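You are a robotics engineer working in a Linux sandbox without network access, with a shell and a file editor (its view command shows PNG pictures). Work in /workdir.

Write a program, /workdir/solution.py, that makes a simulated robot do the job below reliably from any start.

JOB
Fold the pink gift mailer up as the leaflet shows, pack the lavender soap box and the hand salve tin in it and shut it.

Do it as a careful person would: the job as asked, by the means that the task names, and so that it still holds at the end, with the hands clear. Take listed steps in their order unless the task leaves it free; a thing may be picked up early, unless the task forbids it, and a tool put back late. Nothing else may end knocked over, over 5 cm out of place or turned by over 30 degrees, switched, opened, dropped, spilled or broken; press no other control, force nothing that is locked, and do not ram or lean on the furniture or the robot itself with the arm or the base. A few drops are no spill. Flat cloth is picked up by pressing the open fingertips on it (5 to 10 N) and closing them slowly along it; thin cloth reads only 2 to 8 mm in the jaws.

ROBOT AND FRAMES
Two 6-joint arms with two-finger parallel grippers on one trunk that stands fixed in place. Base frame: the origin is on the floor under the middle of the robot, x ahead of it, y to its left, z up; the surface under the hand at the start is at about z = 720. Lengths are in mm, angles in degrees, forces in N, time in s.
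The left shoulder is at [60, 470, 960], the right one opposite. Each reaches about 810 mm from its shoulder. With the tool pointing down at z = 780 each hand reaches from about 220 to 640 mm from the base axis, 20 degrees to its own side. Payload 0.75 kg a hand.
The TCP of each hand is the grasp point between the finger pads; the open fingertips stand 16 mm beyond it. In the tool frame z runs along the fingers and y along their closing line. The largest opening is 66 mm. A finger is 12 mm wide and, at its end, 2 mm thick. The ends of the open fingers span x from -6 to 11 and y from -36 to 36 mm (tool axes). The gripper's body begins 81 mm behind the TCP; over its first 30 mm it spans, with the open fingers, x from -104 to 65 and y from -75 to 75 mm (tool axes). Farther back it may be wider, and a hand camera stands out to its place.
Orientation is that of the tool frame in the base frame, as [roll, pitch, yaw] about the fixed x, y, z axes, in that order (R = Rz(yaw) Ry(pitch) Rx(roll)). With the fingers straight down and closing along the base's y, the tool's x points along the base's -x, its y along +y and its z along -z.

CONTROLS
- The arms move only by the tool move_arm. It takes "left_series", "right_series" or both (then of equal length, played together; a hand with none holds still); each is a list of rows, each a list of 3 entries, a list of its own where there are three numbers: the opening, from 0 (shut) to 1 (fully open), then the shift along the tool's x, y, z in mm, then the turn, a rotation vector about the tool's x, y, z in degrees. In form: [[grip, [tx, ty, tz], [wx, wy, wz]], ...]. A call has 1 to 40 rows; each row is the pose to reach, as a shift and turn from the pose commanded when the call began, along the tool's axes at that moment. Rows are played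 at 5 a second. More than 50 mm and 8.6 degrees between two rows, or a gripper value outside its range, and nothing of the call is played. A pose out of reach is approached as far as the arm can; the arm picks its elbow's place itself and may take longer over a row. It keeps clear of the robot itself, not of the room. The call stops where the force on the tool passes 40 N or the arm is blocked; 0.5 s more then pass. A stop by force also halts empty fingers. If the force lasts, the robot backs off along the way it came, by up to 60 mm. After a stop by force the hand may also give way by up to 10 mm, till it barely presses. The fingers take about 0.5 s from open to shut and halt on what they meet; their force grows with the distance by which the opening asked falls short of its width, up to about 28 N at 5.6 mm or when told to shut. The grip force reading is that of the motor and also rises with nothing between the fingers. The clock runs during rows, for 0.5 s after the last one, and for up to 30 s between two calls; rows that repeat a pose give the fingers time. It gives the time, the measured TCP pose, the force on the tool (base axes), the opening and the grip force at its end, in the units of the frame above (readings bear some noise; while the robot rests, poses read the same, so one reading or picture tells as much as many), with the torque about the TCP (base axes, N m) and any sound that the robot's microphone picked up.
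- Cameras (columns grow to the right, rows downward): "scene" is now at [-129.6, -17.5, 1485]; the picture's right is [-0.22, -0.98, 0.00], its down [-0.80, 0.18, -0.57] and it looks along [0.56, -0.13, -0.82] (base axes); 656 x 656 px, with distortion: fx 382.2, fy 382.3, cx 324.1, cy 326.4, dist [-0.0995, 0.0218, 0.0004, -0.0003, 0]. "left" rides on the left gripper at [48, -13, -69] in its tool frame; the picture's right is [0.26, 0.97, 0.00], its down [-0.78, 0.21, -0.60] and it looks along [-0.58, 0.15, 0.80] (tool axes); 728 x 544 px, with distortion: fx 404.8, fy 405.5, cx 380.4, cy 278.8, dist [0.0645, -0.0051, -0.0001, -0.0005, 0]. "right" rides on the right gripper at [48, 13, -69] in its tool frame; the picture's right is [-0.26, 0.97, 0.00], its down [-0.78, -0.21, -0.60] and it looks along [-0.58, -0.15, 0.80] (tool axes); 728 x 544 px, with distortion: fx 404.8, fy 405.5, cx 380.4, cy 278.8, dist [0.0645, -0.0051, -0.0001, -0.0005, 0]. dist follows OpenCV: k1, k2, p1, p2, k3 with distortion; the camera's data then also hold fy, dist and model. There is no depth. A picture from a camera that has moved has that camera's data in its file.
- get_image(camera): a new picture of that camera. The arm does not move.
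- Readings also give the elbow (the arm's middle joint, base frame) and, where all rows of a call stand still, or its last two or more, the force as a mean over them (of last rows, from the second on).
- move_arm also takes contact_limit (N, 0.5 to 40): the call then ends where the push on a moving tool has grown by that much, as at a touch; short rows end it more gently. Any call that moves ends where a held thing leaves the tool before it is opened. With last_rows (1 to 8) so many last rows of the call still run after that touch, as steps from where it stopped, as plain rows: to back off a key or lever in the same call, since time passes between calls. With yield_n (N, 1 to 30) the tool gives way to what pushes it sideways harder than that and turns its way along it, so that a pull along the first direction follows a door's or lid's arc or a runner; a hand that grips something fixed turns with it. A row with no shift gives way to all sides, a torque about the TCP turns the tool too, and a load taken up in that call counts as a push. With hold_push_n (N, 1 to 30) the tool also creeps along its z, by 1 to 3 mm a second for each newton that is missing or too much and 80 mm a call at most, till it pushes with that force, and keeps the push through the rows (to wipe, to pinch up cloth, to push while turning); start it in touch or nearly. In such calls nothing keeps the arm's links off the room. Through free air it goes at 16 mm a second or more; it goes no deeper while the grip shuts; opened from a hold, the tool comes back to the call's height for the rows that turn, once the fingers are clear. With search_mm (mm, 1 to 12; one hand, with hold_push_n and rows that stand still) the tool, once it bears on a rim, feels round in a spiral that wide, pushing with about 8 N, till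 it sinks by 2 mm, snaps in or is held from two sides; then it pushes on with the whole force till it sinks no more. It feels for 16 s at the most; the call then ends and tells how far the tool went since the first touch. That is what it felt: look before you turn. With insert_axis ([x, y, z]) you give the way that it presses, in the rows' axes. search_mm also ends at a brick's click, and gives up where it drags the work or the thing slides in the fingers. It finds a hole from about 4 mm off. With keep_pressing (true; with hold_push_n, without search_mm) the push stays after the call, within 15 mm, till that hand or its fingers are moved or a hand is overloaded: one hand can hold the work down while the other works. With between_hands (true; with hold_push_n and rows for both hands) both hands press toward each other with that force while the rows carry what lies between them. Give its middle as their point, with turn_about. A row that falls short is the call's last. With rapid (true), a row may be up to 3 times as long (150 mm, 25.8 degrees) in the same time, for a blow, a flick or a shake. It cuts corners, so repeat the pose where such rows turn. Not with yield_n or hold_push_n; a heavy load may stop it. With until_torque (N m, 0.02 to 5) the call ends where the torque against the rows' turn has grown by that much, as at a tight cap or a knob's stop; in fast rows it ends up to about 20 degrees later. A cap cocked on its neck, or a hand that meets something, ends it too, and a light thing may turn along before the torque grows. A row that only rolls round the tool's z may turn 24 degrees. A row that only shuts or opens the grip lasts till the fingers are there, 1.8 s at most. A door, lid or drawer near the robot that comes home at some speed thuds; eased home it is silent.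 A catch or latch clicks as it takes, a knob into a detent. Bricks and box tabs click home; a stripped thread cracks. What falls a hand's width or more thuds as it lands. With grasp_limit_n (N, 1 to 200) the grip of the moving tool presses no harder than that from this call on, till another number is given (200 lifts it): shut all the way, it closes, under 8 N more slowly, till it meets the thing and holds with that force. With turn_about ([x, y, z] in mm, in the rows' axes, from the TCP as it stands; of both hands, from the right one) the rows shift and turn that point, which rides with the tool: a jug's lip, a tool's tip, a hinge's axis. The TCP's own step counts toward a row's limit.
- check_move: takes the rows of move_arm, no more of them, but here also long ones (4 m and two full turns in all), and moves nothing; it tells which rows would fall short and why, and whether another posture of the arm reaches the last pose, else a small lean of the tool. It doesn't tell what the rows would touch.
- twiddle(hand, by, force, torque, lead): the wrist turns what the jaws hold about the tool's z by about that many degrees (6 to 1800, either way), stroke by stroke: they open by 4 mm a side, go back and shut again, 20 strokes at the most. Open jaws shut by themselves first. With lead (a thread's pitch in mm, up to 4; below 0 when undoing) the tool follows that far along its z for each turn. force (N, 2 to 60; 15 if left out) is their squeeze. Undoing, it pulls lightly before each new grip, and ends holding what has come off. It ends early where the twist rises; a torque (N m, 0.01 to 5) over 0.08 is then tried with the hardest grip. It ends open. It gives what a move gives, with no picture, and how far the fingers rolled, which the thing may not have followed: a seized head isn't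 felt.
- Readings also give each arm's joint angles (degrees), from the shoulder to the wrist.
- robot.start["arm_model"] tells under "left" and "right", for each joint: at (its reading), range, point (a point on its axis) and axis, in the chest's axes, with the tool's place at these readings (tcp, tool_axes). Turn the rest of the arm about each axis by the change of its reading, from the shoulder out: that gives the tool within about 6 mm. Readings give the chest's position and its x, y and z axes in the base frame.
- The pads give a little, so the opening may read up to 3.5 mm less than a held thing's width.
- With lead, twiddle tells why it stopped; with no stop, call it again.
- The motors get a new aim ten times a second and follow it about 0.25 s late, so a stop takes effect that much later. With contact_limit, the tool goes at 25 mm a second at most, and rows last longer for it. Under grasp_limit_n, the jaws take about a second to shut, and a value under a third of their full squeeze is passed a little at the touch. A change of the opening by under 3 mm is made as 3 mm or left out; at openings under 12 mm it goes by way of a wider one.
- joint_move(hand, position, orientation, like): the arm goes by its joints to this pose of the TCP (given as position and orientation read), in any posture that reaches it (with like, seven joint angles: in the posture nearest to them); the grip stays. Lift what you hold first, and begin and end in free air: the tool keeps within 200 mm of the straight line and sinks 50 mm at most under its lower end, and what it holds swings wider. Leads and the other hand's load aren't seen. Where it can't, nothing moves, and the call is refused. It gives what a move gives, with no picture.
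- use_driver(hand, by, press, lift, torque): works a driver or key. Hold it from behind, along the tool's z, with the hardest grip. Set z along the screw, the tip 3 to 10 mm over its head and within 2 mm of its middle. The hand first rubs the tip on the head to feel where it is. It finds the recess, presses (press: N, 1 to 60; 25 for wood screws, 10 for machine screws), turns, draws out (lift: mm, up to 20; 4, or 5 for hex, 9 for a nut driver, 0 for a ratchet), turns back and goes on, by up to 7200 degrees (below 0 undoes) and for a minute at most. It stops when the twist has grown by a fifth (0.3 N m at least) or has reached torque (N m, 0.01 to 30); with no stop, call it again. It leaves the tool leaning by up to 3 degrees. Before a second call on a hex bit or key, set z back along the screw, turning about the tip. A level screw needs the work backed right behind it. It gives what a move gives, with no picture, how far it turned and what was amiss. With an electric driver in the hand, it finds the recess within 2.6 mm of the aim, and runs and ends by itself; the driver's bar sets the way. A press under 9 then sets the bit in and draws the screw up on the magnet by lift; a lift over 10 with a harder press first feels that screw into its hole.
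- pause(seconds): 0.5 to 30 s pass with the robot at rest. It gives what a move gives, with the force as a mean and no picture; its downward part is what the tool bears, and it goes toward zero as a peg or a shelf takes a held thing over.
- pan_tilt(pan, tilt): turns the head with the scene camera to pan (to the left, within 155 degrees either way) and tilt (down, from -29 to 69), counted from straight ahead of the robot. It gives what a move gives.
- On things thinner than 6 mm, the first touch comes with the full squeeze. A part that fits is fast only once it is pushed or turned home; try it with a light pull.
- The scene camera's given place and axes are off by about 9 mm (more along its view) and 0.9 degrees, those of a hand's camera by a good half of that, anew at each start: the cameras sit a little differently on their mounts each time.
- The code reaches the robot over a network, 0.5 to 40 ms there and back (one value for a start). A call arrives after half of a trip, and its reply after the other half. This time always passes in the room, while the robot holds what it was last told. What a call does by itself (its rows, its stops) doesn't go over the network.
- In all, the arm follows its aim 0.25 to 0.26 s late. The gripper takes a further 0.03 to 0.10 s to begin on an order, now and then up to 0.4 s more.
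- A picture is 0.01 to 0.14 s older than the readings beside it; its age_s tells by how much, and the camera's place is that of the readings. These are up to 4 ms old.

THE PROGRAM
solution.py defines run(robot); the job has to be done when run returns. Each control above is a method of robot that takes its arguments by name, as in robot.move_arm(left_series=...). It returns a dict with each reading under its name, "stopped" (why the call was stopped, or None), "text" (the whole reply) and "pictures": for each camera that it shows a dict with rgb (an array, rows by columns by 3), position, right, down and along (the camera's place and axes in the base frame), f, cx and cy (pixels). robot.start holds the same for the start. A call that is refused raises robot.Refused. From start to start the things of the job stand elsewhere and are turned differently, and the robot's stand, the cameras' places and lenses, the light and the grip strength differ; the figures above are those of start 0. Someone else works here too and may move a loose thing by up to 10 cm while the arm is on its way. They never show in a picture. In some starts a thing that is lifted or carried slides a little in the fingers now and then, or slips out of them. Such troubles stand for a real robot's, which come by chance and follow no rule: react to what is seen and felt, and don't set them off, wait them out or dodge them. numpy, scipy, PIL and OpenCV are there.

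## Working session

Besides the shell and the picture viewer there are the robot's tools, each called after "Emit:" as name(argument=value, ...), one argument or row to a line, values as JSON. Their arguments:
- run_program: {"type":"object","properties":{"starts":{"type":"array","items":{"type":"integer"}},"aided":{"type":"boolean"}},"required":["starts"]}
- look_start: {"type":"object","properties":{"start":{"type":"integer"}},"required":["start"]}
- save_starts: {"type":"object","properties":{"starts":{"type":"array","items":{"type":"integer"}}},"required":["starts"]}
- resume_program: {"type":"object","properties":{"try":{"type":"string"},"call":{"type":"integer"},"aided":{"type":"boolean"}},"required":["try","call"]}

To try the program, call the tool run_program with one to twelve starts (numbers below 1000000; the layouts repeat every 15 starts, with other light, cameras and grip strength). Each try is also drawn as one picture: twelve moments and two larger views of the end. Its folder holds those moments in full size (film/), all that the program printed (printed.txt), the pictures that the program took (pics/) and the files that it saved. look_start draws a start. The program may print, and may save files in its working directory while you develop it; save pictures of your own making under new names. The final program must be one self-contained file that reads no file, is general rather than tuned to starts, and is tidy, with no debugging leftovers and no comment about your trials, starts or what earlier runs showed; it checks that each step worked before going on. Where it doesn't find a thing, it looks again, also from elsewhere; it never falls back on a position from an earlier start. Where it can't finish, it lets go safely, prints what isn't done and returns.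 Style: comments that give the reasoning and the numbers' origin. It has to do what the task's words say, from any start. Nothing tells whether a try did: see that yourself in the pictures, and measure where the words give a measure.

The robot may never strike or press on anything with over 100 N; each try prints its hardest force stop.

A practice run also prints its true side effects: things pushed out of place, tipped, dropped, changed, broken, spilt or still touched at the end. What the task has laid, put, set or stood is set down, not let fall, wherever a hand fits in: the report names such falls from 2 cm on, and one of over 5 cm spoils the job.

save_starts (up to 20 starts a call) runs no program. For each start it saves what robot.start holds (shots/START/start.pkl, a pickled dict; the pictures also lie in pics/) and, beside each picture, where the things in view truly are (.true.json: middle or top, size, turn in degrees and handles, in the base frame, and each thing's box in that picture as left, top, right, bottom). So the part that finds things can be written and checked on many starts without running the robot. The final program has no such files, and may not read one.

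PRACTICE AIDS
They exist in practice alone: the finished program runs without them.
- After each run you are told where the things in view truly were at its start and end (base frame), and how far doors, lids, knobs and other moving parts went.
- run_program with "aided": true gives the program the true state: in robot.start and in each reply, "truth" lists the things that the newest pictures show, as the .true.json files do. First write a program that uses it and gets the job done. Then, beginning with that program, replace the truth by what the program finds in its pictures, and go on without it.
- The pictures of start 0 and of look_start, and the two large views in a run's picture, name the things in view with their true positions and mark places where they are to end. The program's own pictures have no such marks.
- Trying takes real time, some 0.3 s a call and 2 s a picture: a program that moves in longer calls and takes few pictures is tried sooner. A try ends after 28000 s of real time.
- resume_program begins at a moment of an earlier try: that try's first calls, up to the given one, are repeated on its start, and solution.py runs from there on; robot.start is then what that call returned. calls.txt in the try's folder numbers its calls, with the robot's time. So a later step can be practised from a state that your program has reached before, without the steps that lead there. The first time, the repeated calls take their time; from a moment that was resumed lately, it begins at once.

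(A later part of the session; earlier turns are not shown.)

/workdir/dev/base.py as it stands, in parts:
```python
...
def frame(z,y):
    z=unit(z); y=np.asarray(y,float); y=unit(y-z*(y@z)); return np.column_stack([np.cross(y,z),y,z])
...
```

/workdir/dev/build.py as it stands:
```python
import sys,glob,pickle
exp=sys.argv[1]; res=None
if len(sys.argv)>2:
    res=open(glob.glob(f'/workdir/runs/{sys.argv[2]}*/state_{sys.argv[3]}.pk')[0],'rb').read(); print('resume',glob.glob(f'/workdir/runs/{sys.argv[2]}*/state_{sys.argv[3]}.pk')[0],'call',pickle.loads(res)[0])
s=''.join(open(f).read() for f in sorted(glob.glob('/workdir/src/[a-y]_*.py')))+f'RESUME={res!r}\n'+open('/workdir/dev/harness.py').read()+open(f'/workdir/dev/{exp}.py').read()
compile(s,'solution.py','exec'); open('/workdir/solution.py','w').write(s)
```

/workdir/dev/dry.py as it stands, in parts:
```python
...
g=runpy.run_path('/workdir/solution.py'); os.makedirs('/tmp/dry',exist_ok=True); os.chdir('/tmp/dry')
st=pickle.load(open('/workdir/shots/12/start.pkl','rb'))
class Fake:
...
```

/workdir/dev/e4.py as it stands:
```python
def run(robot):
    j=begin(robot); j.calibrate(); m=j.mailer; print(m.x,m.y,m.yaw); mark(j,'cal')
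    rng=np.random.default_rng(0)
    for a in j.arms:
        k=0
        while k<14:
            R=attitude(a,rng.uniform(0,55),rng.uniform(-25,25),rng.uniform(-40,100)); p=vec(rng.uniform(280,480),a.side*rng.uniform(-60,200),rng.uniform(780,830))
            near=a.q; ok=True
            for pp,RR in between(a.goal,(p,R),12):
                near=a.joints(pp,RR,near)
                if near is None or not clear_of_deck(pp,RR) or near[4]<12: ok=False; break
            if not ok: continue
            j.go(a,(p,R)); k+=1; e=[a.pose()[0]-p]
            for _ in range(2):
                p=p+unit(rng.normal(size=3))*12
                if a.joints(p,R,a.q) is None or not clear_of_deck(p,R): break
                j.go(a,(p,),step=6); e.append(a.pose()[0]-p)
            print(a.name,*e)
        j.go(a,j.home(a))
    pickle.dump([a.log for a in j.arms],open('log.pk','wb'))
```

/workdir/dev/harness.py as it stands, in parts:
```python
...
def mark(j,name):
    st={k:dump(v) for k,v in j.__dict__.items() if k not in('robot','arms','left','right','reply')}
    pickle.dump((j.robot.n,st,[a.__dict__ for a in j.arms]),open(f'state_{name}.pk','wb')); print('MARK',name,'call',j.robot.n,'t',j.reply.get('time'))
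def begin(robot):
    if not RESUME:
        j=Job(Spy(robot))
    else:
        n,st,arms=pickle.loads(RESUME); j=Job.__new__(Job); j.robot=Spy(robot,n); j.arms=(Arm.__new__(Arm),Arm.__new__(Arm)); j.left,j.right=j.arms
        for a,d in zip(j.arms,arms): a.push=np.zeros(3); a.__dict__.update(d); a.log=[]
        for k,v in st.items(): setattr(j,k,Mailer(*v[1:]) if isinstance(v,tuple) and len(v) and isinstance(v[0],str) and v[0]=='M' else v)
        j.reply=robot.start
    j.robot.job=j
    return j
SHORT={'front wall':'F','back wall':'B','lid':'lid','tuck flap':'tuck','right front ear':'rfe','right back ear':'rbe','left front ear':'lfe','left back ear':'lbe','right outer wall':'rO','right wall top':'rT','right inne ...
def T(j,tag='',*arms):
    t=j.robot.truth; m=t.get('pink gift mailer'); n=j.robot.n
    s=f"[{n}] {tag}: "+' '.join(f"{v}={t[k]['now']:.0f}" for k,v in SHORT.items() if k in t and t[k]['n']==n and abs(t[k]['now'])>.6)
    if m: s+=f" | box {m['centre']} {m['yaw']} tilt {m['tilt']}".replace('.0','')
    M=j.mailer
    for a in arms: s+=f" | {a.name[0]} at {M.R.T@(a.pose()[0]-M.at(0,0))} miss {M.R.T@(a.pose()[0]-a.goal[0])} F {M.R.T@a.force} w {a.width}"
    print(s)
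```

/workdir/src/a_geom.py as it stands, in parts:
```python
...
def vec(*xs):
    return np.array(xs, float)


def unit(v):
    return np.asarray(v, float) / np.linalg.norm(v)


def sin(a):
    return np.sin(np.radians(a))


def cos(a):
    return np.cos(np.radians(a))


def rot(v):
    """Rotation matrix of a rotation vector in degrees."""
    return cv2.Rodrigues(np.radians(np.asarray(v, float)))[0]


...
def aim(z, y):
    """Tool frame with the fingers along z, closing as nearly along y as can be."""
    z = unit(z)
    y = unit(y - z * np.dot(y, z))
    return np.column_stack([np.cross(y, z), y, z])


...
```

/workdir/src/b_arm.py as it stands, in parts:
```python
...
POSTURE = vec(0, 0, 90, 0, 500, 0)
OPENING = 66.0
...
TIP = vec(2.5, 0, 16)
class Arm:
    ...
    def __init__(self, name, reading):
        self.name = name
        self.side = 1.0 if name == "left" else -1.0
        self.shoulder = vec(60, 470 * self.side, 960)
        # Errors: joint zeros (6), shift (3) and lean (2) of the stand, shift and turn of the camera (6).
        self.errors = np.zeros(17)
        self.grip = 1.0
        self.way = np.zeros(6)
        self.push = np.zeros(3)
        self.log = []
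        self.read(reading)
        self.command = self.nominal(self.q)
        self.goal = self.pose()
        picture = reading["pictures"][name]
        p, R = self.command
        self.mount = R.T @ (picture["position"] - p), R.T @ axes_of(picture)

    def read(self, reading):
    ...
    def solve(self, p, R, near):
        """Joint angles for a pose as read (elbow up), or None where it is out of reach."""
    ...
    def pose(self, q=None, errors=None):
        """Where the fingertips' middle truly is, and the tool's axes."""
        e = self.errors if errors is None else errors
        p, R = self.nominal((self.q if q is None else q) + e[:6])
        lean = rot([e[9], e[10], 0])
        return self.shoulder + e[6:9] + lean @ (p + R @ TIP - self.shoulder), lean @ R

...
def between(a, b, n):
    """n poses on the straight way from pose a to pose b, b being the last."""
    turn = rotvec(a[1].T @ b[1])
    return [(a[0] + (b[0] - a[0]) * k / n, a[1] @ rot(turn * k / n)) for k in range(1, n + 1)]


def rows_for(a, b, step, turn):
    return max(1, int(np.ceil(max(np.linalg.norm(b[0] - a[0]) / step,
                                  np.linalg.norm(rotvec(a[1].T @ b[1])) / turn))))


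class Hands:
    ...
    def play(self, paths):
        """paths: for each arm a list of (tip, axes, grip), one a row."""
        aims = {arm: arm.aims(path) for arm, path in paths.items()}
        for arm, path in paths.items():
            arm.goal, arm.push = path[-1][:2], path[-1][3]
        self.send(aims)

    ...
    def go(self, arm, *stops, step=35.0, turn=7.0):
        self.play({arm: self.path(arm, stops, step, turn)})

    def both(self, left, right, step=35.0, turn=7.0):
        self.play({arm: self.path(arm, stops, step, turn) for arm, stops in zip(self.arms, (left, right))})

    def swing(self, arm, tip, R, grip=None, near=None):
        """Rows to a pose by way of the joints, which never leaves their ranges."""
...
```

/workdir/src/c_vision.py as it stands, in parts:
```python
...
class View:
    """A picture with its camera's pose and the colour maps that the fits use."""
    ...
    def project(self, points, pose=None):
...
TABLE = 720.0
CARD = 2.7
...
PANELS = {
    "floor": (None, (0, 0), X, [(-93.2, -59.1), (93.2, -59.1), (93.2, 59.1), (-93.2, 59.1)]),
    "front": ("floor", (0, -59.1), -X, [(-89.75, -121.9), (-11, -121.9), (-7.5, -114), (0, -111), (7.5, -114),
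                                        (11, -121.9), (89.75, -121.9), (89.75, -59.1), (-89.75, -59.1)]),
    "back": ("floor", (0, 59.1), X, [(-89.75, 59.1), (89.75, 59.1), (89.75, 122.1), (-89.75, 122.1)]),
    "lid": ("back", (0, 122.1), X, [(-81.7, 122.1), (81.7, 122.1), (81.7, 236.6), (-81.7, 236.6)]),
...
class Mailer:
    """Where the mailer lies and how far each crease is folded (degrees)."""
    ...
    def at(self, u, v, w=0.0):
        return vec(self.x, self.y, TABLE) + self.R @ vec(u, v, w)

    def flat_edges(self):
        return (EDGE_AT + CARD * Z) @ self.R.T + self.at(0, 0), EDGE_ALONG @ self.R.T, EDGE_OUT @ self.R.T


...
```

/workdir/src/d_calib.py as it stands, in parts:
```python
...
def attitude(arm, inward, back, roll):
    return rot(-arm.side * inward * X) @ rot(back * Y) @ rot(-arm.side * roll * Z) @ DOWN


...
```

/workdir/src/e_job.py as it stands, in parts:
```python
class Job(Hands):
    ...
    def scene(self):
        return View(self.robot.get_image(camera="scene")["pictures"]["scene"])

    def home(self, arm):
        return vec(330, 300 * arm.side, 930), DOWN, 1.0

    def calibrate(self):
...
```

View /workdir/pics/m.png

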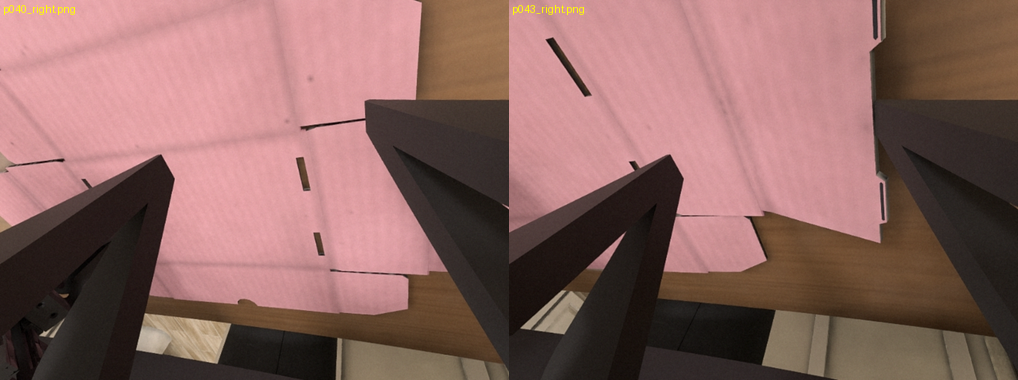

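```bash
cd /workdir && cat > dev/lib.py <<'E'
import glob,pickle,sys,time
exec(''.join(open(f).read() for f in sorted(glob.glob('/workdir/src/[a-y]_*.py'))))
np.set_printoptions(precision=1,suppress=True,linewidth=200)
E
cat > /tmp/top.py <<'E'
exec(open('/workdir/dev/lib.py').read())
ims=[]
for s in range(15):
    v=View(pickle.load(open(f'/workdir/shots/{s}/start.pkl','rb'))['pictures']['scene'])
    xs=np.arange(850,100,-2.5); ys=np.arange(400,-550,-2.5)
    P=np.stack(np.broadcast_arrays(xs[:,None],ys[None],720.),-1); px=v.project(P).astype(np.float32)
    im=cv2.remap(v.rgb,px[...,0],px[...,1],cv2.INTER_LINEAR)
    for x in (650,700,750): cv2.line(im,(0,int((850-x)/2.5)),(30,int((850-x)/2.5)),(255,255,0))
    m=Mailer(350,0,-90)
    for p in PANELS.values(): cv2.polylines(im,[np.int32([[(400-q[1])/2.5,(850-q[0])/2.5] for q in [m.at(*c) for c in p[3]]])],True,(0,255,0))
    cv2.putText(im,str(s),(5,290),0,.6,(255,255,0),2); ims.append(im)
ims.append(ims[0]*0)
cv2.imwrite('/workdir/pics/m.png',np.vstack([np.hstack(ims[i:i+4]) for i in range(0,16,4)])[...,::-1])
E
python3 /tmp/top.py
```

```text
(no output)
```

View /workdir/pics/m.png

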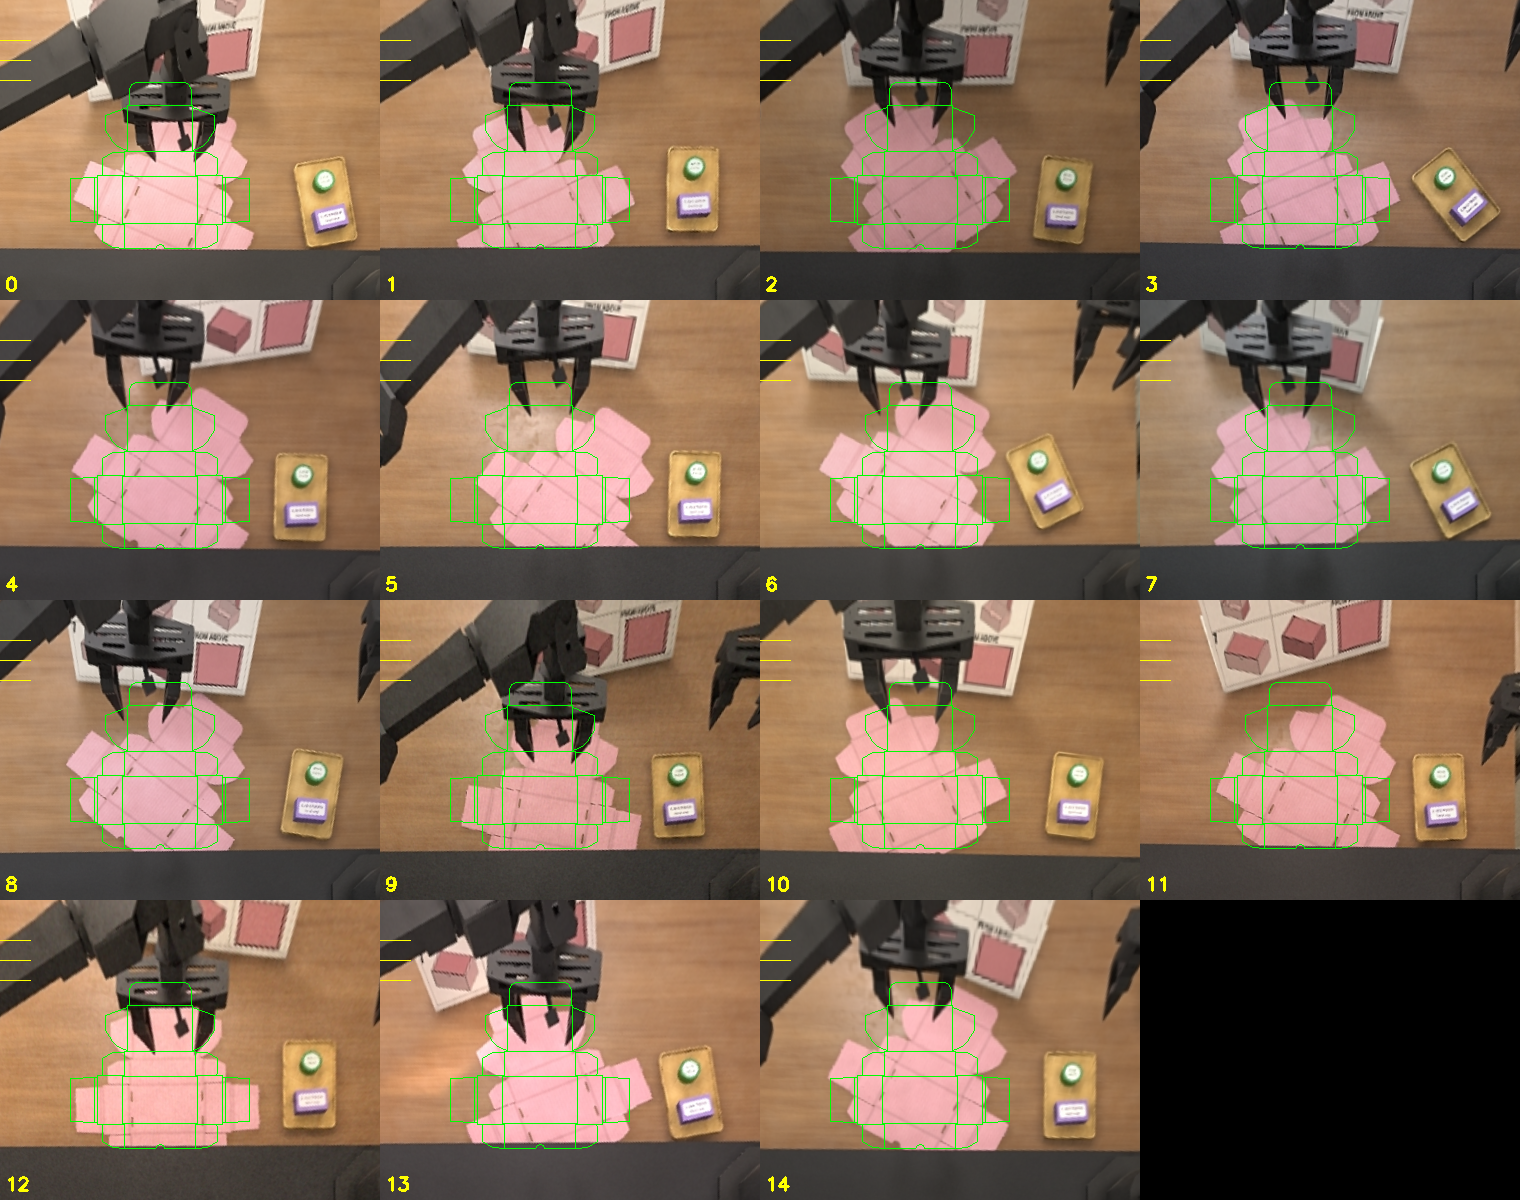

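```bash
cd /workdir && python3 - <<'E'
s=open('src/c_vision.py').read()
s=s.replace('''    def flat_edges(self):''','''    def frame(self, panel):
        """Turn and shift that take a panel's points from the die line to where they are now."""
        parent, (u, v), axis, _ = PANELS[panel]
        if parent is None:
            return self.R, self.at(0, 0)
        R, t = self.frame(parent)
        turn, pivot = rot(self.folds[panel] * axis), vec(u, v, CARD / 2)
        return R @ turn, t + R @ (pivot - turn @ pivot)

    def on(self, panel, u, v, w=0.0):
        R, t = self.frame(panel)
        return t + R @ vec(u, v, w)

    def folded(self, folds):
        return Mailer(self.x, self.y, self.yaw, self.folds | folds)

    def way(self, u, v, w):
        return self.R @ unit([u, v, w])

    def flat_edges(self):''')
open('src/c_vision.py','w').write(s)
E
cat > dev/geo.py <<'E'
from scipy.spatial import ConvexHull
def _box(x,y,z): return np.array([(a,b,c) for a in x for b in y for c in z],float)
def pieces(width):
    """convex pieces of the gripper, tool frame relative to TIP"""
    out={}
    for s in (1,-1):
        h=width/2
        out['f+' if s>0 else 'f-']=np.array([(x,s*(h+y),z) for x,y,z in [(-3,0,16),(9,0,16),(-3,2,16),(9,2,16),(-27,4,-50),(30,4,-50),(-27,30,-50),(30,30,-50),(-27,4,-78),(30,4,-78),(-27,36,-78),(30,36,-78)]],float)
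    out['rail']=_box((-37,32),(-75,75),(-78,-102)); out['d405']=np.array([(x,y,z) for y in(-30,30) for x,z in((-118,-120),(-95,-94),(-65,-115),(-75,-140),(-20,-125),(-20,-140))],float)
    out['cube']=_box((40,66),(-25,25),(-74,-97)); out['wrist']=_box((-30,35),(-35,35),(-102,-215))
    return {k:v-TIP for k,v in out.items()}
_H={}
def hulls(width):
    k=round(width)
    if k not in _H: _H[k]={n:(P,ConvexHull(P).equations,ConvexHull(P).simplices) for n,P in pieces(k).items()}
    return _H[k]
def _grid(o):
    o=np.float32(o); P=[(u,v) for u in np.arange(o[:,0].min(),o[:,0].max(),4) for v in np.arange(o[:,1].min(),o[:,1].max(),4) if cv2.pointPolygonTest(o,(float(u),float(v)),False)>=0]
    P+=[a+(b-a)*t for a,b in zip(o,np.roll(o,-1,0)) for t in np.arange(0,1,2/np.linalg.norm(b-a))]
    return np.column_stack([np.array(P),np.full(len(P),CARD/2)])
GRID={n:_grid(p[3]) for n,p in PANELS.items()}
def clash(m,tip,R,width,margin=0,other=None):
    out=[]
    for n,G in GRID.items():
        A,t=m.frame(n); P=(G@A.T+t-tip)@R
        for k,(V,E,_) in hulls(width).items():
            d=(P@E[:,:3].T+E[:,3]).max(1).min()-CARD/2
            if d<margin: out.append(f'{k}/{n}:{d:.0f}')
    for k,(V,E,_) in hulls(width).items():
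        W=V@R.T+tip
        if W[:,2].min()-TABLE<margin: out.append(f'{k}/table:{W[:,2].min()-TABLE:.0f}')
        if other:
            S=np.concatenate([W+(np.roll(W,i,0)-W)*t for i in range(1,len(W)//2+1) for t in(0,.25,.5,.75)])
            for k2,(V2,E2,_) in hulls(other[2]).items():
                d=(((S-other[0])@other[1])@E2[:,:3].T+E2[:,3]).max(1).min()
                if d<20: out.append(f'{k}/OTHER {k2}:{d:.0f}')
    return out
def draw(m,hands,eye=(0.5,-1,0.6),size=420,scale=1.05):
    e=m.R@unit(eye); r=unit(np.cross(Z,e)); u=np.cross(e,r); c=m.at(0,0,70); im=np.full((size,size,3),235,np.uint8); zb=np.full((size,size),-1e9); yy,xx=np.mgrid[:size,:size]
    def poly(P,col,edge):
        Q=np.column_stack([size/2+scale*(P-c)@r,size/2-scale*(P-c)@u,(P-c)@e]); n=np.cross(Q[1]-Q[0],Q[-1]-Q[0])
        if abs(n[2])<1e-6: return
        k=np.zeros((size,size),np.uint8); cv2.fillPoly(k,[np.int32(Q[:,:2].round())],1)
        if edge: cv2.polylines(k,[np.int32(Q[:,:2].round())],True,2)
        z=np.clip(Q[0,2]-(n[0]*(xx-Q[0,0])+n[1]*(yy-Q[0,1]))/n[2],Q[:,2].min(),Q[:,2].max()); ok=(k>0)&(z>zb-.5); zb[ok]=z[ok]
        sh=.55+.45*abs(unit(np.cross(P[1]-P[0],P[-1]-P[0]))@unit([.3,.5,1])); im[ok]=np.array(col)*sh; im[ok&(k==2)]=(60,40,90)
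    for n,p in PANELS.items(): poly(np.array([m.on(n,*q,CARD/2) for q in p[3]]),(200,170,255),True)
    for (tip,R,w),col in zip(hands,((200,140,90),(110,170,110))):
        for V,E,S in hulls(w).values():
            for s in S: poly(V[s]@R.T+tip,col,False)
    return im
E
python3 - <<'E'
b=open('/workdir/dev/build.py').read()
b=b.replace("open('/workdir/dev/harness.py').read()","open('/workdir/dev/geo.py').read()+open('/workdir/dev/harness.py').read()")
open('/workdir/dev/build.py','w').write(b)
h=open('/workdir/dev/harness.py').read()
i=h.index("SHORT={")
h=h[:i]+'''SHORT={'front wall':'F','back wall':'B','lid':'lid','tuck flap':'tuck','right front ear':'rfe','right back ear':'rbe','left front ear':'lfe','left back ear':'lbe','right outer wall':'rO','right wall top':'rT','right inner wall':'rI','left outer wall':'lO','left wall top':'lT','left inner wall':'lI','right lid wing':'rW','left lid wing':'lW'}
def mine(k): return k.replace(' wall top',' top').replace(' wall','').replace(' flap','').replace('lid wing','wing')
def true_mailer(j):
    """the truth, carried into the calibrated frame"""
    t=j.robot.truth; P=[];Q=[]; old=getattr(j,'tfolds',{}); j.tfolds=old=old|{mine(k):t[k]['now'] for k in SHORT if k in t}
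    if 'pink gift mailer' not in t: return j.mailer
    n=t['pink gift mailer']['n']; m0=Mailer(0,0,0,old)
    for k in SHORT:
        if k in t and t[k]['n']==n and mine(k) in('front','back','right outer','left outer'):
            P.append(m0.on(mine(k),*PANELS[mine(k)][1],1.35)[:2]); Q.append(t[k]['pivot'][:2])
    b=t['pink gift mailer']; P=np.array(P+[(0,0)]); Q=np.array(Q+[b['centre'][:2]])
    f=least_squares(lambda x:np.r_[(P@rot(x[2]*Z)[:2,:2].T+x[:2]-Q).ravel(),x[2]-b['yaw']],[*b['centre'][:2],b['yaw']]).x
    if not hasattr(j,'toff'): j.toff=vec(j.mailer.x,j.mailer.y,j.mailer.yaw)-f
    return Mailer(*(f+j.toff),old)
SHOTS=[]
def T(j,tag='',*arms,pic=False,expect=None):
    t=j.robot.truth; b=t.get('pink gift mailer'); n=j.robot.n; M=j.mailer
    m=true_mailer(j) if b else (M.folded(expect) if expect else M)
    s=f"[{n}] {tag}: "+' '.join(f"{v}={t[k]['now']:.0f}{'' if t[k]['n']==n else '?'}" for k,v in SHORT.items() if k in t and abs(t[k]['now'])>1.5)
    if b: s+=f" | off {(M.R.T@(m.at(0,0)-M.at(0,0)))[:2]} {m.yaw-M.yaw:.1f}"+(f" tilt {b['tilt']} z {b['centre'][2]}" if b['tilt'] or b['centre'][2]>722 else '')
    H=[(*a.pose(),a.width) for a in j.arms]
    for a in arms:
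        i=j.arms.index(a)
        s+=f" | {a.name[0]} miss {(M.R.T@(a.pose()[0]-a.goal[0])).round()} F {(M.R.T@a.force).round()} w {a.width:.0f} ".replace('. ',' ').replace('.]',']')+' '.join(clash(m,*H[i],1.0,H[1-i]))
    print(' '.join(s.split()))
    if pic:
        im=np.vstack([draw(m,H,e,330,.8) for e in ((0.01,-1,.05),(1,.3,.7))]); cv2.putText(im,f'{n} {tag}',(3,15),0,.5,(0,0,0)); SHOTS.append(im)
        S=SHOTS[-10:]; S=S+[S[0]*0]*(-len(S)%5 if len(S)>5 else 0); cv2.imwrite('views.png',np.vstack([np.hstack(S[i:i+5]) for i in range(0,len(S),5)]))
'''
open('/workdir/dev/harness.py','w').write(h)
E
cat > src/f_fold.py <<'E'
class Folder(Job):
    def tool(self, toward_wrist, closing, camera):
        """Tool frame from directions in the mailer's frame; the camera comes on the side given."""
        m = self.mailer
        R = aim(-m.way(*toward_wrist), m.way(*closing))
        return R if R[:, 0] @ m.way(*camera) > 0 else R @ rot(180 * Z)

    def reach(self, arm, tip, R, grip, off):
        """Rows that swing the hand to tip + off, then go straight on to tip."""
        rows = self.swing(arm, tip + off, R, grip)
        return rows + [(p, A, grip, np.zeros(3)) for p, A in between(rows[-1], (tip, R), rows_for(rows[-1], (tip, R), 25, 7))]

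    def press(self, arm, u, v, R, grip=0.0, force=16.0, above=60):
        """Hold the mailer down with the fingertips at (u, v)."""
        spot = self.mailer.at(u, v, CARD + sink(R, grip))
        self.play({arm: self.reach(arm, spot + 6 * Z, R, grip, above * Z)})
        self.go(arm, (spot,), (None, None, None, -force * Z), step=3)

    def let_go(self, arm, *stops):
        self.go(arm, (None, None, None, 0), (arm.goal[0] + 10 * Z,), *stops)

    def drag(self, x, y, yaw):
        """Slide the mailer to this place under the fingertips of both hands."""
        m = self.mailer
        spots = {arm: (-70 * arm.side, 0) for arm in self.arms}
        tools = {arm: attitude(arm, 32, 12, 0) for arm in self.arms}
        def tip(arm, m, lift=0.0):
            return m.at(*spots[arm], CARD + sink(tools[arm], 0) + lift)
        self.play({arm: self.reach(arm, tip(arm, m, 6), tools[arm], 0.0, vec(0, 50 * arm.side, 80)) for arm in self.arms})
        self.both(*[[(tip(arm, m),), (None, None, None, -7 * Z)] for arm in self.arms], step=3)
        start = {arm: arm.pose()[0] - tip(arm, m) for arm in self.arms}
        for _ in range(3):
            n = int(max(np.hypot(x - m.x, y - m.y) / 6, abs(yaw - m.yaw) / 3)) + 1
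            steps = [Mailer(m.x + (x - m.x) * k / n, m.y + (y - m.y) * k / n, m.yaw + (yaw - m.yaw) * k / n)
                     for k in range(n + 1)]
            self.play({arm: [(tip(arm, b), tools[arm], 0.0, -7 * Z + 2.5 * unit(tip(arm, b) - tip(arm, a)))
                             for a, b in zip(steps, steps[1:])] for arm in self.arms})
            left, right = (arm.pose()[0] - start[arm] for arm in self.arms)
            d = right - left
            m = Mailer(*(left + right)[:2] / 2, np.degrees(np.arctan2(d[1], d[0])), m.folds)
            print("drag", m.x, m.y, m.yaw, self.left.force, self.right.force)
            if np.hypot(x - m.x, y - m.y) < 3 and abs(yaw - m.yaw) < 1.5:
                break
        self.mailer = m
        self.both(*[[(tip(arm, m), None, None, 0), (tip(arm, m, 10),), (tip(arm, m, 80) + 50 * arm.side * Y,)]
                    for arm in self.arms])

    def pry(self, arm, edge, out, radius, top, lean=15.0, camera=(0, 1, 0), force=6.0):
        """Lift a flat panel by its cut edge, at edge (u, v), turning it about a crease radius behind that."""
        m = self.mailer
        o = vec(*out, 0)
        R = self.tool(o * sin(lean) + Z * cos(lean), o, camera)
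        o = m.way(*o)
        # From the middle of the tips to the inner corner of the outer finger, and down to its lowest corner.
        nail = np.sign(R[:, 1] @ o) * R[:, 1] * OPENING / 2 - 2 * sin(lean) * Z
        foot = m.at(*edge) - nail
        self.play({arm: self.reach(arm, foot + 5 * o + 8 * Z, R, 1.0, 50 * Z + 20 * o)})
        self.go(arm, (foot + 4 * o + 0.5 * Z,), step=3)
        self.go(arm, (foot, None, None, -0.7 * force * o), step=3)
        self.go(arm, (foot, None, None, -force * o))
        T(self, "at edge", arm)
        def arc(a, more=0.0, f=force):
            ray = o * cos(a) + Z * sin(a)
            return foot - radius * o + (radius + more) * ray, None, None, -f * ray
        self.go(arm, *[arc(a * 55 / radius) for a in (0.5, 1, 1.5, 2, 3, 4, 5, 7, 10)], step=3)
        T(self, "lifted", arm)
        self.go(arm, *[arc(a) for a in np.linspace(12, top, 8)], step=5)
        T(self, "top", arm)
        self.go(arm, arc(top, 1, 0), arc(top, 15, 0), step=8)


def sink(R, grip):
    """How far the lowest corner of the fingers' ends lies below their middle."""
    return 6 * abs(R[2, 0]) + (grip * OPENING / 2 + 2) * abs(R[2, 1])


E
sed -i 's/j=Job(Spy(robot))/j=Folder(Spy(robot))/; s/j=Job.__new__(Job)/j=Folder.__new__(Folder)/' dev/harness.py
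cat > dev/e9.py <<'E'
def run(robot):
    j=begin(robot); j.calibrate(); m=j.mailer; print(m.x,m.y,m.yaw); j.go(j.left,j.home(j.left)); T(j,'cal'); mark(j,'cal')
    j.drag(295,25,-90); T(j,'dragged',*j.arms,pic=True); mark(j,'sq')
E
python3 dev/build.py e9
```

```text
(no output)
```

Emit:
run_program(
  starts=[5],
  aided=true,
)

```text
start 5: the program ran to its end; ended at 56 s after 39 calls; force stops 0; side effects: none; picture: runs/020_start5/film.png
truly, at the start (base frame, mm): pink gift mailer middle [302.0, -43.0, 721.0], turned -125.0 degrees; lavender soap box middle [311.0, -372.0, 733.0], turned -88.0 degrees; pink gift mailer inside top [306.0, -45.0, 723.0], turned -125.0 degrees; hand salve tin middle [404.0, -375.0, 732.0], turned -92.0 degrees; pink gift mailer left outer wall middle [374.0, 59.0, 721.0], turned to -0.0 degrees (shut 90.0, open 0.0); pink gift mailer back wall middle [376.0, -95.0, 721.0], turned to -0.0 degrees (shut 90.0, open 0.0); pink gift mailer left back ear middle [442.0, 1.0, 721.0], turned to 0.0 degrees (shut 90.0, open 0.0); pink gift mailer left wall top middle [394.0, 88.0, 721.0], turned to 0.0 degrees (shut 90.0, open 0.0); pink gift mailer front wall middle [229.0, 9.0, 721.0], turned to 0.0 degrees (shut 90.0, open 0.0); pink gift mailer left front ear middle [296.0, 103.0, 721.0], turned to -0.0 degrees (shut 90.0, open 0.0); pink gift mailer left inner wall middle [414.0, 116.0, 721.0], turned to 0.0 degrees (shut 90.0, open 0.0); pink gift mailer left lid wing middle [510.0, -61.0, 721.0], turned to 0.0 degrees (shut 90.0, open 0.0); pink gift mailer lid middle [449.0, -146.0, 721.0], turned to -0.0 degrees (shut 90.0, open 0.0); pink gift mailer right outer wall middle [230.0, -145.0,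 721.0], turned to -0.0 degrees (shut 90.0, open 0.0); pink gift mailer right back ear middle [308.0, -189.0, 721.0], turned to 0.0 degrees (shut 90.0, open 0.0); outer shower door middle [168.0, -645.0, 944.0], slid to 0.0 (shut 0.0, open 580.0)
truly, at the end (base frame, mm): pink gift mailer middle [301.0, 16.0, 721.0], turned -104.0 degrees; lavender soap box middle [311.0, -372.0, 733.0], turned -88.0 degrees; pink gift mailer inside top [305.0, 15.0, 723.0], turned -104.0 degrees; hand salve tin middle [404.0, -375.0, 732.0], turned -92.0 degrees; pink gift mailer right outer wall middle [270.0, -105.0, 722.0], turned to 0.0 degrees (shut 90.0, open 0.0); pink gift mailer left outer wall middle [332.0, 137.0, 722.0], turned to 0.1 degrees (shut 90.0, open 0.0); pink gift mailer left wall top middle [340.0, 171.0, 722.0], turned to -0.0 degrees (shut 90.0, open 0.0); pink gift mailer right wall top middle [261.0, -139.0, 722.0], turned to -0.0 degrees (shut 90.0, open 0.0); pink gift mailer right back ear middle [359.0, -119.0, 722.0], turned to 0.0 degrees (shut 90.0, open 0.0); pink gift mailer left front ear middle [243.0, 150.0, 722.0], turned to 0.0 degrees (shut 90.0, open 0.0); pink gift mailer left inner wall middle [349.0, 204.0, 722.0], turned to -0.0 degrees (shut 90.0, open 0.0); pink gift mailer right inner wall middle [253.0, -172.0, 722.0], turned to -0.0 degrees (shut 90.0, open 0.0); pink gift mailer left back ear middle [416.0, 107.0, 722.0], turned to 0.0 degrees (shut 90.0, open 0.0); pink gift mailer back wall middle [389.0, -6.0, 721.0], turned to -0.0 degrees (shut 90.0, open 0.0); pink gift mailer front wall middle [213.0, 38.0, 722.0], turned to 0.0 degrees (shut 90.0, open 0.0); pink gift mailer right lid wing middle [449.0, -131.0, 722.0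], turned to 0.0 degrees (shut 90.0, open 0.0)
truly, parts that move: pink gift mailer left outer wall turns from 90 (shut) to 0 (open) degrees: -0 at the start, -0 to 0.1 on the way, 0.1 at the end; pink gift mailer back wall turns from 90 (shut) to 0 (open) degrees: -0 at the start, -0 to -0 on the way, -0 at the end; pink gift mailer left back ear turns from 90 (shut) to 0 (open) degrees: 0 at the start, 0 to 0 on the way, 0 at the end; pink gift mailer left wall top turns from 90 (shut) to 0 (open) degrees: 0 at the start, 0 to 0 on the way, -0 at the end; pink gift mailer front wall turns from 90 (shut) to 0 (open) degrees: 0 at the start, 0 to 0 on the way, 0 at the end; pink gift mailer left front ear turns from 90 (shut) to 0 (open) degrees: -0 at the start, -0 to -0 on the way, 0 at the end; pink gift mailer left inner wall turns from 90 (shut) to 0 (open) degrees: 0 at the start, 0 to 0 on the way, -0 at the end; pink gift mailer left lid wing turns from 90 (shut) to 0 (open) degrees: 0 at the start, 0 to 0 on the way, 0 at the end
no view (10, 25, -55)
no view (50, -10, 30)
bad view (40, 25, 70) 0
no view (50, -10, 30)
calibrated [0.5 0.3 0.3 0.1 0.5 0.1 0.4 0.2 0.2 0.3 0.1 0.2] [-1.  -0.4  0.1  3.6 -0.2  1.1  0.2  1.8 -0.7 -0.1  0.1  1.2  3.1  2.1  0.2 -0.  -0.1] [-0.7 -0.1 -0.2  1.7  0.8  1.1 -0.2 -1.8 -0.8  0.1  0.2 -0.9 -1.3  2.2  0.5 -0.5  0.1]
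301.8834291108976 -44.25427368052329 -125.36277433548575
[33] cal: | off [0. 0.] 0.0
MARK cal call 33 t 46.0
drag 296.3298536031791 23.670002769160718 -93.34473373711869 [ 4.2 -2.5  5.4] [-4.2 -5.8  8.9]
drag 296.2732000666007 24.986501348039 -92.37163975861944 [ 4.9 -0.4  4.2] [-6.2 -1.8  8.4]
drag 296.20851444350626 24.929803588426225 -92.34649511297305 [4.9 0.2 5. ] [-5.6 -0.5  8. ]
[39] dragged: | off [10.5 4.7] -12.2 | l miss [-0 -2 0] F [ 1 3 -2] w 0 | r miss [-1 -0 -2] F [-1 2 -2] w 0
MARK sq call 39 t 56.2
```

```bash
cd /workdir && python3 - <<'E'
s=open('src/f_fold.py').read()
s=s.replace("(-70 * arm.side, 0)","(-130 * arm.side, 0)")
s=s.replace("tools = {arm: attitude(arm, 32, 12, 0) for arm in self.arms}","tools = {arm: attitude(arm, 25, np.interp(m.at(*spots[arm])[0], (220, 330), (30, 5)), 0) for arm in self.arms}")
s=s.replace('''        start = {arm: arm.pose()[0] - tip(arm, m) for arm in self.arms}
''','''        landed = {arm: m.R.T @ (arm.pose()[0] - m.at(0, 0)) for arm in self.arms}
        spots = {arm: landed[arm][:2] for arm in self.arms}
''')
s=s.replace('''            left, right = (arm.pose()[0] - start[arm] for arm in self.arms)
            d = right - left
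            m = Mailer(*(left + right)[:2] / 2, np.degrees(np.arctan2(d[1], d[0])), m.folds)
''','''            left, right = (arm.pose()[0] for arm in self.arms)
            d, e = right - left, landed[self.right] - landed[self.left]
            turned = np.degrees(np.arctan2(d[1], d[0]) - np.arctan2(e[1], e[0]))
            m = Mailer(*(left + right - rot(turned * Z) @ sum(landed.values()))[:2] / 2, turned, m.folds)
''')
s=s.replace("range(3):\n            n = int","range(2):\n            n = int")
s=s.replace('''

def sink(''','''
    def raise_back(self):
        m, arm, other = self.mailer, self.right, self.left
        s = 1
        self.press(other, -20, 40, self.tool((-0.6, -0.1, 0.8), (0, 1, 0), (-1, 0, -1)))
        self.pry(arm, (144.9, 86), (1, 0), 55.15, 62)
        T(self, "pried", arm, other, pic=True, expect={"right back ear": 24})
        self.let_go(other, (other.goal[0] + m.way(-0.5, 0, 1) * 90,))
        self.press(other, -190, 0, self.tool((-0.5, 0, 0.85), (0, 1, 0), (-1, 0, -1)), 1.0, 20)
        self.update()
        m = self.mailer
        def grasp(wall, ear, back=0.0, below=0.0):
            R, t = m.folded({"back": wall, "right back ear": ear}).frame("right back ear")
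            d = vec(cos(35), sin(35), 0)
            return t + R @ (vec(112, 92, CARD / 2 + below) + back * d), aim(-R @ d, R @ Z * self.flip)
        self.flip = 1
        if grasp(0, 40)[1][:, 0] @ m.way(0, -1, 0) < 0:
            self.flip = -1
        tip, R = grasp(0, 42)
        finger = -np.sign(R[2, 1]) * R[:, 1]
        opened = 0.6 * OPENING / 2
        low = m.at(112, 92, 5)
        self.play({arm: self.reach(arm, low + m.way(cos(35), sin(35), 0) * 50 - finger * opened, R, 0.6, 50 * Z)})
        T(self, "before", arm, pic=True)
        self.go(arm, (low - finger * opened,), step=8)
        T(self, "under", arm, pic=True)
        self.go(arm, (tip - finger * opened * 0.5, None, 0.3), (tip, None, 0.0), (tip, None, 0.0), step=4)
        T(self, "pinched", arm, pic=True, expect={"right back ear": 42})
        for walls in ((5, 10, 20, 30), (40, 50, 60), (70, 80, 90), (100, 110, 120)):
            self.go(arm, *[grasp(a, np.interp(a, (0, 100), (42, 0))) for a in walls], step=6)
            T(self, f"rolled {walls[-1]}", arm, other, pic=True, expect={"back": walls[-1], "right back ear": np.interp(walls[-1], (0, 100), (42, 0))})
        self.go(arm, *[grasp(a, 10) for a in (110, 100, 90, 80, 70, 62)], step=10)
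        self.go(arm, (None, None, 0.5), (arm.goal[0] + m.way(1, 0, 0.3) * 60,))
        T(self, "released", arm, other, pic=True, expect={"back": 60})

    def update(self):
        self.scene()
        if self.robot.truth:
            self.mailer = true_mailer(self)


def sink(''')
open('src/f_fold.py','w').write(s)
E
cat > dev/e9.py <<'E'
def run(robot):
    j=begin(robot); 
    j.drag(295,25,-90); T(j,'dragged',*j.arms); j.update(); mark(j,'sq'); j.raise_back(); mark(j,'b1')
E
python3 dev/build.py e9 020 cal; python3 dev/dry.py
```

```text
resume /workdir/runs/020_start5/state_cal.pk call 33
drag 292.69800717613873 24.949863610760755 -86.9278896630346 [0. 0. 0.] [0. 0. 0.]
drag 293.1488890695806 28.608496138829917 -94.04446786070972 [0. 0. 0.] [0. 0. 0.]
[38] dragged: | l miss [-3 -1 2] F [0 0 0] w 0 | r miss [3 0 3] F [0 0 0] w 0
MARK sq call 39 t 9.3
[46] at edge: | r miss [-19 -11 1] F [0 0 0] w 66 f+/right back ear:-1 f+/table:0
[47] lifted: | r miss [-23 -8 14] F [0 0 0] w 66
[48] top: | r miss [ -5 -10 -9] F [0 0 0] w 66
[49] pried: | r miss [3 1 4] F [0 0 0] w 66 | l miss [-12 -8 -23] F [0 0 0] w 0 f+/floor:-7 f-/floor:-6 f+/table:-20 f-/table:-20
  DRY body low right [ 405. -120.  734.] 712.0
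[54] before: | r miss [ 1 2 -6] F [0 0 0] w 40 f-/table:-4 rail/table:-6
  DRY body low right [ 396. -112.  737.] 716.0
  DRY body low right [ 395. -105.  743.] 721.0
[55] under: | r miss [-3 -1 6] F [0 0 0] w 40
  DRY body low right [377. -83. 737.] 716.0
  DRY body low right [375. -86. 730.] 708.0
  DRY body low right [374. -88. 727.] 706.0
  DRY body low right [374. -88. 727.] 706.0
[56] pinched: | r miss [ 5 -3 -9] F [0 0 0] w 0 f+/right back ear:-9 rail/table:-12
[57] rolled 30: | r miss [-2 -1 5] F [0 0 0] w 0 f-/right back ear:-6 | l miss [-13 -4 -15] F [0 0 0] w 66 f+/left inner:-4 f-/left inner:-4 f+/table:-13 f-/table:-12
[58] rolled 60: | r miss [-1 -1 4] F [0 0 0] w 0 f-/right back ear:-4 | l miss [-13 -4 -15] F [0 0 0] w 66 f+/left inner:-4 f-/left inner:-4 f+/table:-13 f-/table:-12
[59] rolled 90: | r miss [-2 -2 5] F [0 0 0] w 0 f+/right back ear:0 f-/right back ear:-3 | l miss [-13 -4 -15] F [0 0 0] w 66 f+/left inner:-4 f-/left inner:-4 f+/table:-13 f-/table:-12Traceback (most recent call last):
  File "/workdir/dev/dry.py", line 42, in <module>
    f=Fake(); g['run'](f); print('dry ok, time',round(f.t))
              ~~~~~~~~^^^
  File "/workdir/solution.py", line 844, in run
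    j.drag(295,25,-90); T(j,'dragged',*j.arms); j.update(); mark(j,'sq'); j.raise_back(); mark(j,'b1')
                                                                          ~~~~~~~~~~~~^^
  File "/workdir/solution.py", line 710, in raise_back
    self.go(arm, *[grasp(a, np.interp(a, (0, 100), (42, 0))) for a in walls], step=6)
    ~~~~~~~^^^^^^^^^^^^^^^^^^^^^^^^^^^^^^^^^^^^^^^^^^^^^^^^^^^^^^^^^^^^^^^^^^^^^^^^^^
  File "/workdir/solution.py", line 275, in go
    self.play({arm: self.path(arm, stops, step, turn)})
    ~~~~~~~~~^^^^^^^^^^^^^^^^^^^^^^^^^^^^^^^^^^^^^^^^^^
  File "/workdir/solution.py", line 254, in play
    aims = {arm: arm.aims(path) for arm, path in paths.items()}
                 ~~~~~~~~^^^^^^
  File "/workdir/solution.py", line 191, in aims
    raise Failed(f"the {self.name} hand cannot reach {np.round(tip)}")
<run_path>.Failed: the right hand cannot reach [339. -87. 754.]
```

```bash
cd /workdir && python3 - <<'E'
d=open('dev/dry.py').read()
d=d.replace("st=pickle.load","G=g['run'].__globals__; G['DRY']=True\nfor k in ('BAND','BAND_LOADED','SAG','GIVE'): G[k]=G[k]*0\ng=G\nst=pickle.load")
d=d.replace("f=Fake(); g['run'](f);","""f=Fake()
try: g['run'](f)
except G['Failed'] as e:
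    import traceback; print('FAILED',e,[(x.name,x.lineno) for x in traceback.extract_tb(e.__traceback__)][1:-2]); tb=e.__traceback__
    while tb.tb_next: tb=tb.tb_next
    l=tb.tb_frame.f_locals
    if 'near' in l and 'tip' in l: a=l.get('arm',l['self']); print('near',l['near'],'solve',a.solve(l['tip']-l['R']@G['TIP'],l['R'],l['near'] if l['near'] is not None else G['POSTURE']))
    sys.exit()
if 1:""")
open('dev/dry.py','w').write(d)
h=open('dev/harness.py').read()
h=h.replace("SHOTS=[]","SHOTS=[]; DRY=False")
h=h.replace('''        s+=f" | {a.name[0]} miss''','''        if DRY: s+=f" | {a.name[0]} q {a.q.round().astype(int)} "+' '.join(clash(m,*H[i],1.0,H[1-i])); continue
        s+=f" | {a.name[0]} miss''')
open('dev/harness.py','w').write(h)
s=open('src/f_fold.py').read()
s=s.replace("grasp(0, 42)","grasp(0, 55)").replace("(42, 0)","(55, 0)").replace('ear": 42','ear": 55').replace("tip, R = grasp(0, 55)\n","tip, R = grasp(0, 55)\n        tip = grasp(0, 55)[0]\n")
open('src/f_fold.py','w').write(s)
E
python3 dev/build.py e9 020 cal; python3 dev/dry.py
```

```text
resume /workdir/runs/020_start5/state_cal.pk call 33
drag 295.0000000000001 24.999999999999915 -90.0 [0. 0. 0.] [0. 0. 0.]
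[37] dragged: | l q [ 35 14 129 40 35 -3] | r q [ 36 30 105 38 63 3]
MARK sq call 38 t 8.200000000000001
[44] at edge: | r q [ 47 41 93 16 35 -149] f+/right back ear:-1 f+/table:0
[45] lifted: | r q [ 47 40 93 15 37 -148]
[46] top: | r q [ 49 38 87 12 44 -142]
[47] pried: | r q [ 48 36 88 12 45 -142] | l q [ 51 39 109 91 18 -129] f+/floor:-0 f-/floor:-0
[52] before: | r q [29 63 60 42 82 0]
[53] under: | r q [34 62 61 44 78 3] f-/right back ear:-1
[54] pinched: | r q [34 61 63 44 78 2] f+/right back ear:-1 f-/right back ear:-1
[55] rolled 30: | r q [ 35 44 95 60 48 -42] f+/right back ear:-1 f-/right back ear:-1 | l q [ 33 27 136 87 25 -145] f+/left inner:-0 f-/left inner:-0
[56] rolled 60: | r q [ 37 39 112 93 38 -103] f+/right back ear:-1 f-/right back ear:-1 | l q [ 33 27 136 87 25 -145] f+/left inner:-0 f-/left inner:-0
[57] rolled 90: | r q [ 38 38 120 115 41 -157] f+/right back ear:-1 f-/right back ear:-1 | l q [ 33 27 136 87 25 -145] f+/left inner:-0 f-/left inner:-0
FAILED the right hand cannot reach [346. -87. 753.] [('run', 846), ('raise_back', 711), ('go', 275)]
near [  38.8   38.2  121.2  118.9   41.7 -171.6] solve [ 39.4  38.1 123.4 128.3  43.4 179.3]
```

```bash
cd /workdir && cat >> dev/lib.py <<'E'
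exec(open('/workdir/dev/geo.py').read())
_st=pickle.load(open('/workdir/shots/12/start.pkl','rb'))
class _R: start=_st
j=Folder(_R); L,R=j.arms; j.mailer=m=Mailer(370,20,-90)
def Q(arm,tip,A,near=POSTURE):
    q=arm.solve(tip-A@TIP,A,near); return None if q is None else q.round().astype(int)
E
cat > /tmp/x.py <<'E'
exec(open('/workdir/dev/lib.py').read())
j.mailer=m=Mailer(295,25,-90)
for az,at in ((35,(112,92)),(50,(120,85)),(60,(125,82))):
  for w,e in ((0,60),(30,45),(60,30),(90,10),(110,0),(120,0),(130,0),(140,-10),(150,-20)):
    mm=m.folded({"back": w, "right back ear": e}); A,t=mm.frame("right back ear"); d=vec(cos(az),sin(az),0)
    tip=t+A@vec(*at,1.35); B=aim(-A@d,A@Z)
    if w==0: flip=1 if B[:,0]@m.way(0,-1,0)>0 else -1
    B=aim(-A@d,flip*A@Z)
    print(az,w,Q(R,tip,B),clash(mm,tip,B,4,0))
E
python3 /tmp/x.py
```

```text
35 0 [34 61 61 42 80  9] []
35 30 [ 36  42  95  56  46 -30] []
35 60 [  39   36  115  100   31 -100] []
35 90 [ 39  38 122 -55 -41  20] []
35 110 [ 41  38 125 -44 -45 -11] []
35 120 [ 44  40 129 -31 -50 -28] []
35 130 [ 47  42 131 -20 -57 -43] ['rail/right inner:-0']
35 140 [ 47  41 130 -21 -54 -56] ['rail/right inner:-1']
35 150 [ 49  39 130 -18 -48 -70] []
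50 0 [ 33  75  37  45 103  15] []
50 30 [ 36  49  82  44  64 -19] []
50 60 [ 39  36 106  59  35 -61] []
50 90 [ 42  33 118 -78 -24  47] []
50 110 [ 46  33 124 -39 -24  -9] []
50 120 [ 50  34 128 -13 -31 -37] []
50 130 [ 54  37 131   2 -42 -53] []
50 140 [ 56  38 131   6 -43 -69] []
50 150 [ 58  38 130  12 -43 -87] []
60 0 None ['d405/table:-15']
60 30 [ 36  55  70  39  78 -15] ['d405/right wing:-0']
60 60 [ 40  39  98  42  45 -44] ['d405/right wing:-1']
60 90 [ 45  32 114  63  19 -94] ['d405/right wing:-1']
60 110 [ 50  31 121 -36  -9  -9] ['d405/right wing:-1']
60 120 [ 54  32 125  11 -19 -55] ['d405/right wing:-1']
60 130 [ 59  35 128  24 -33 -68] ['d405/right wing:-1']
60 140 [ 61  37 128  28 -38 -84] ['d405/right wing:-1']
60 150 [  64   38  128   35  -42 -100] ['d405/right wing:-1']
```

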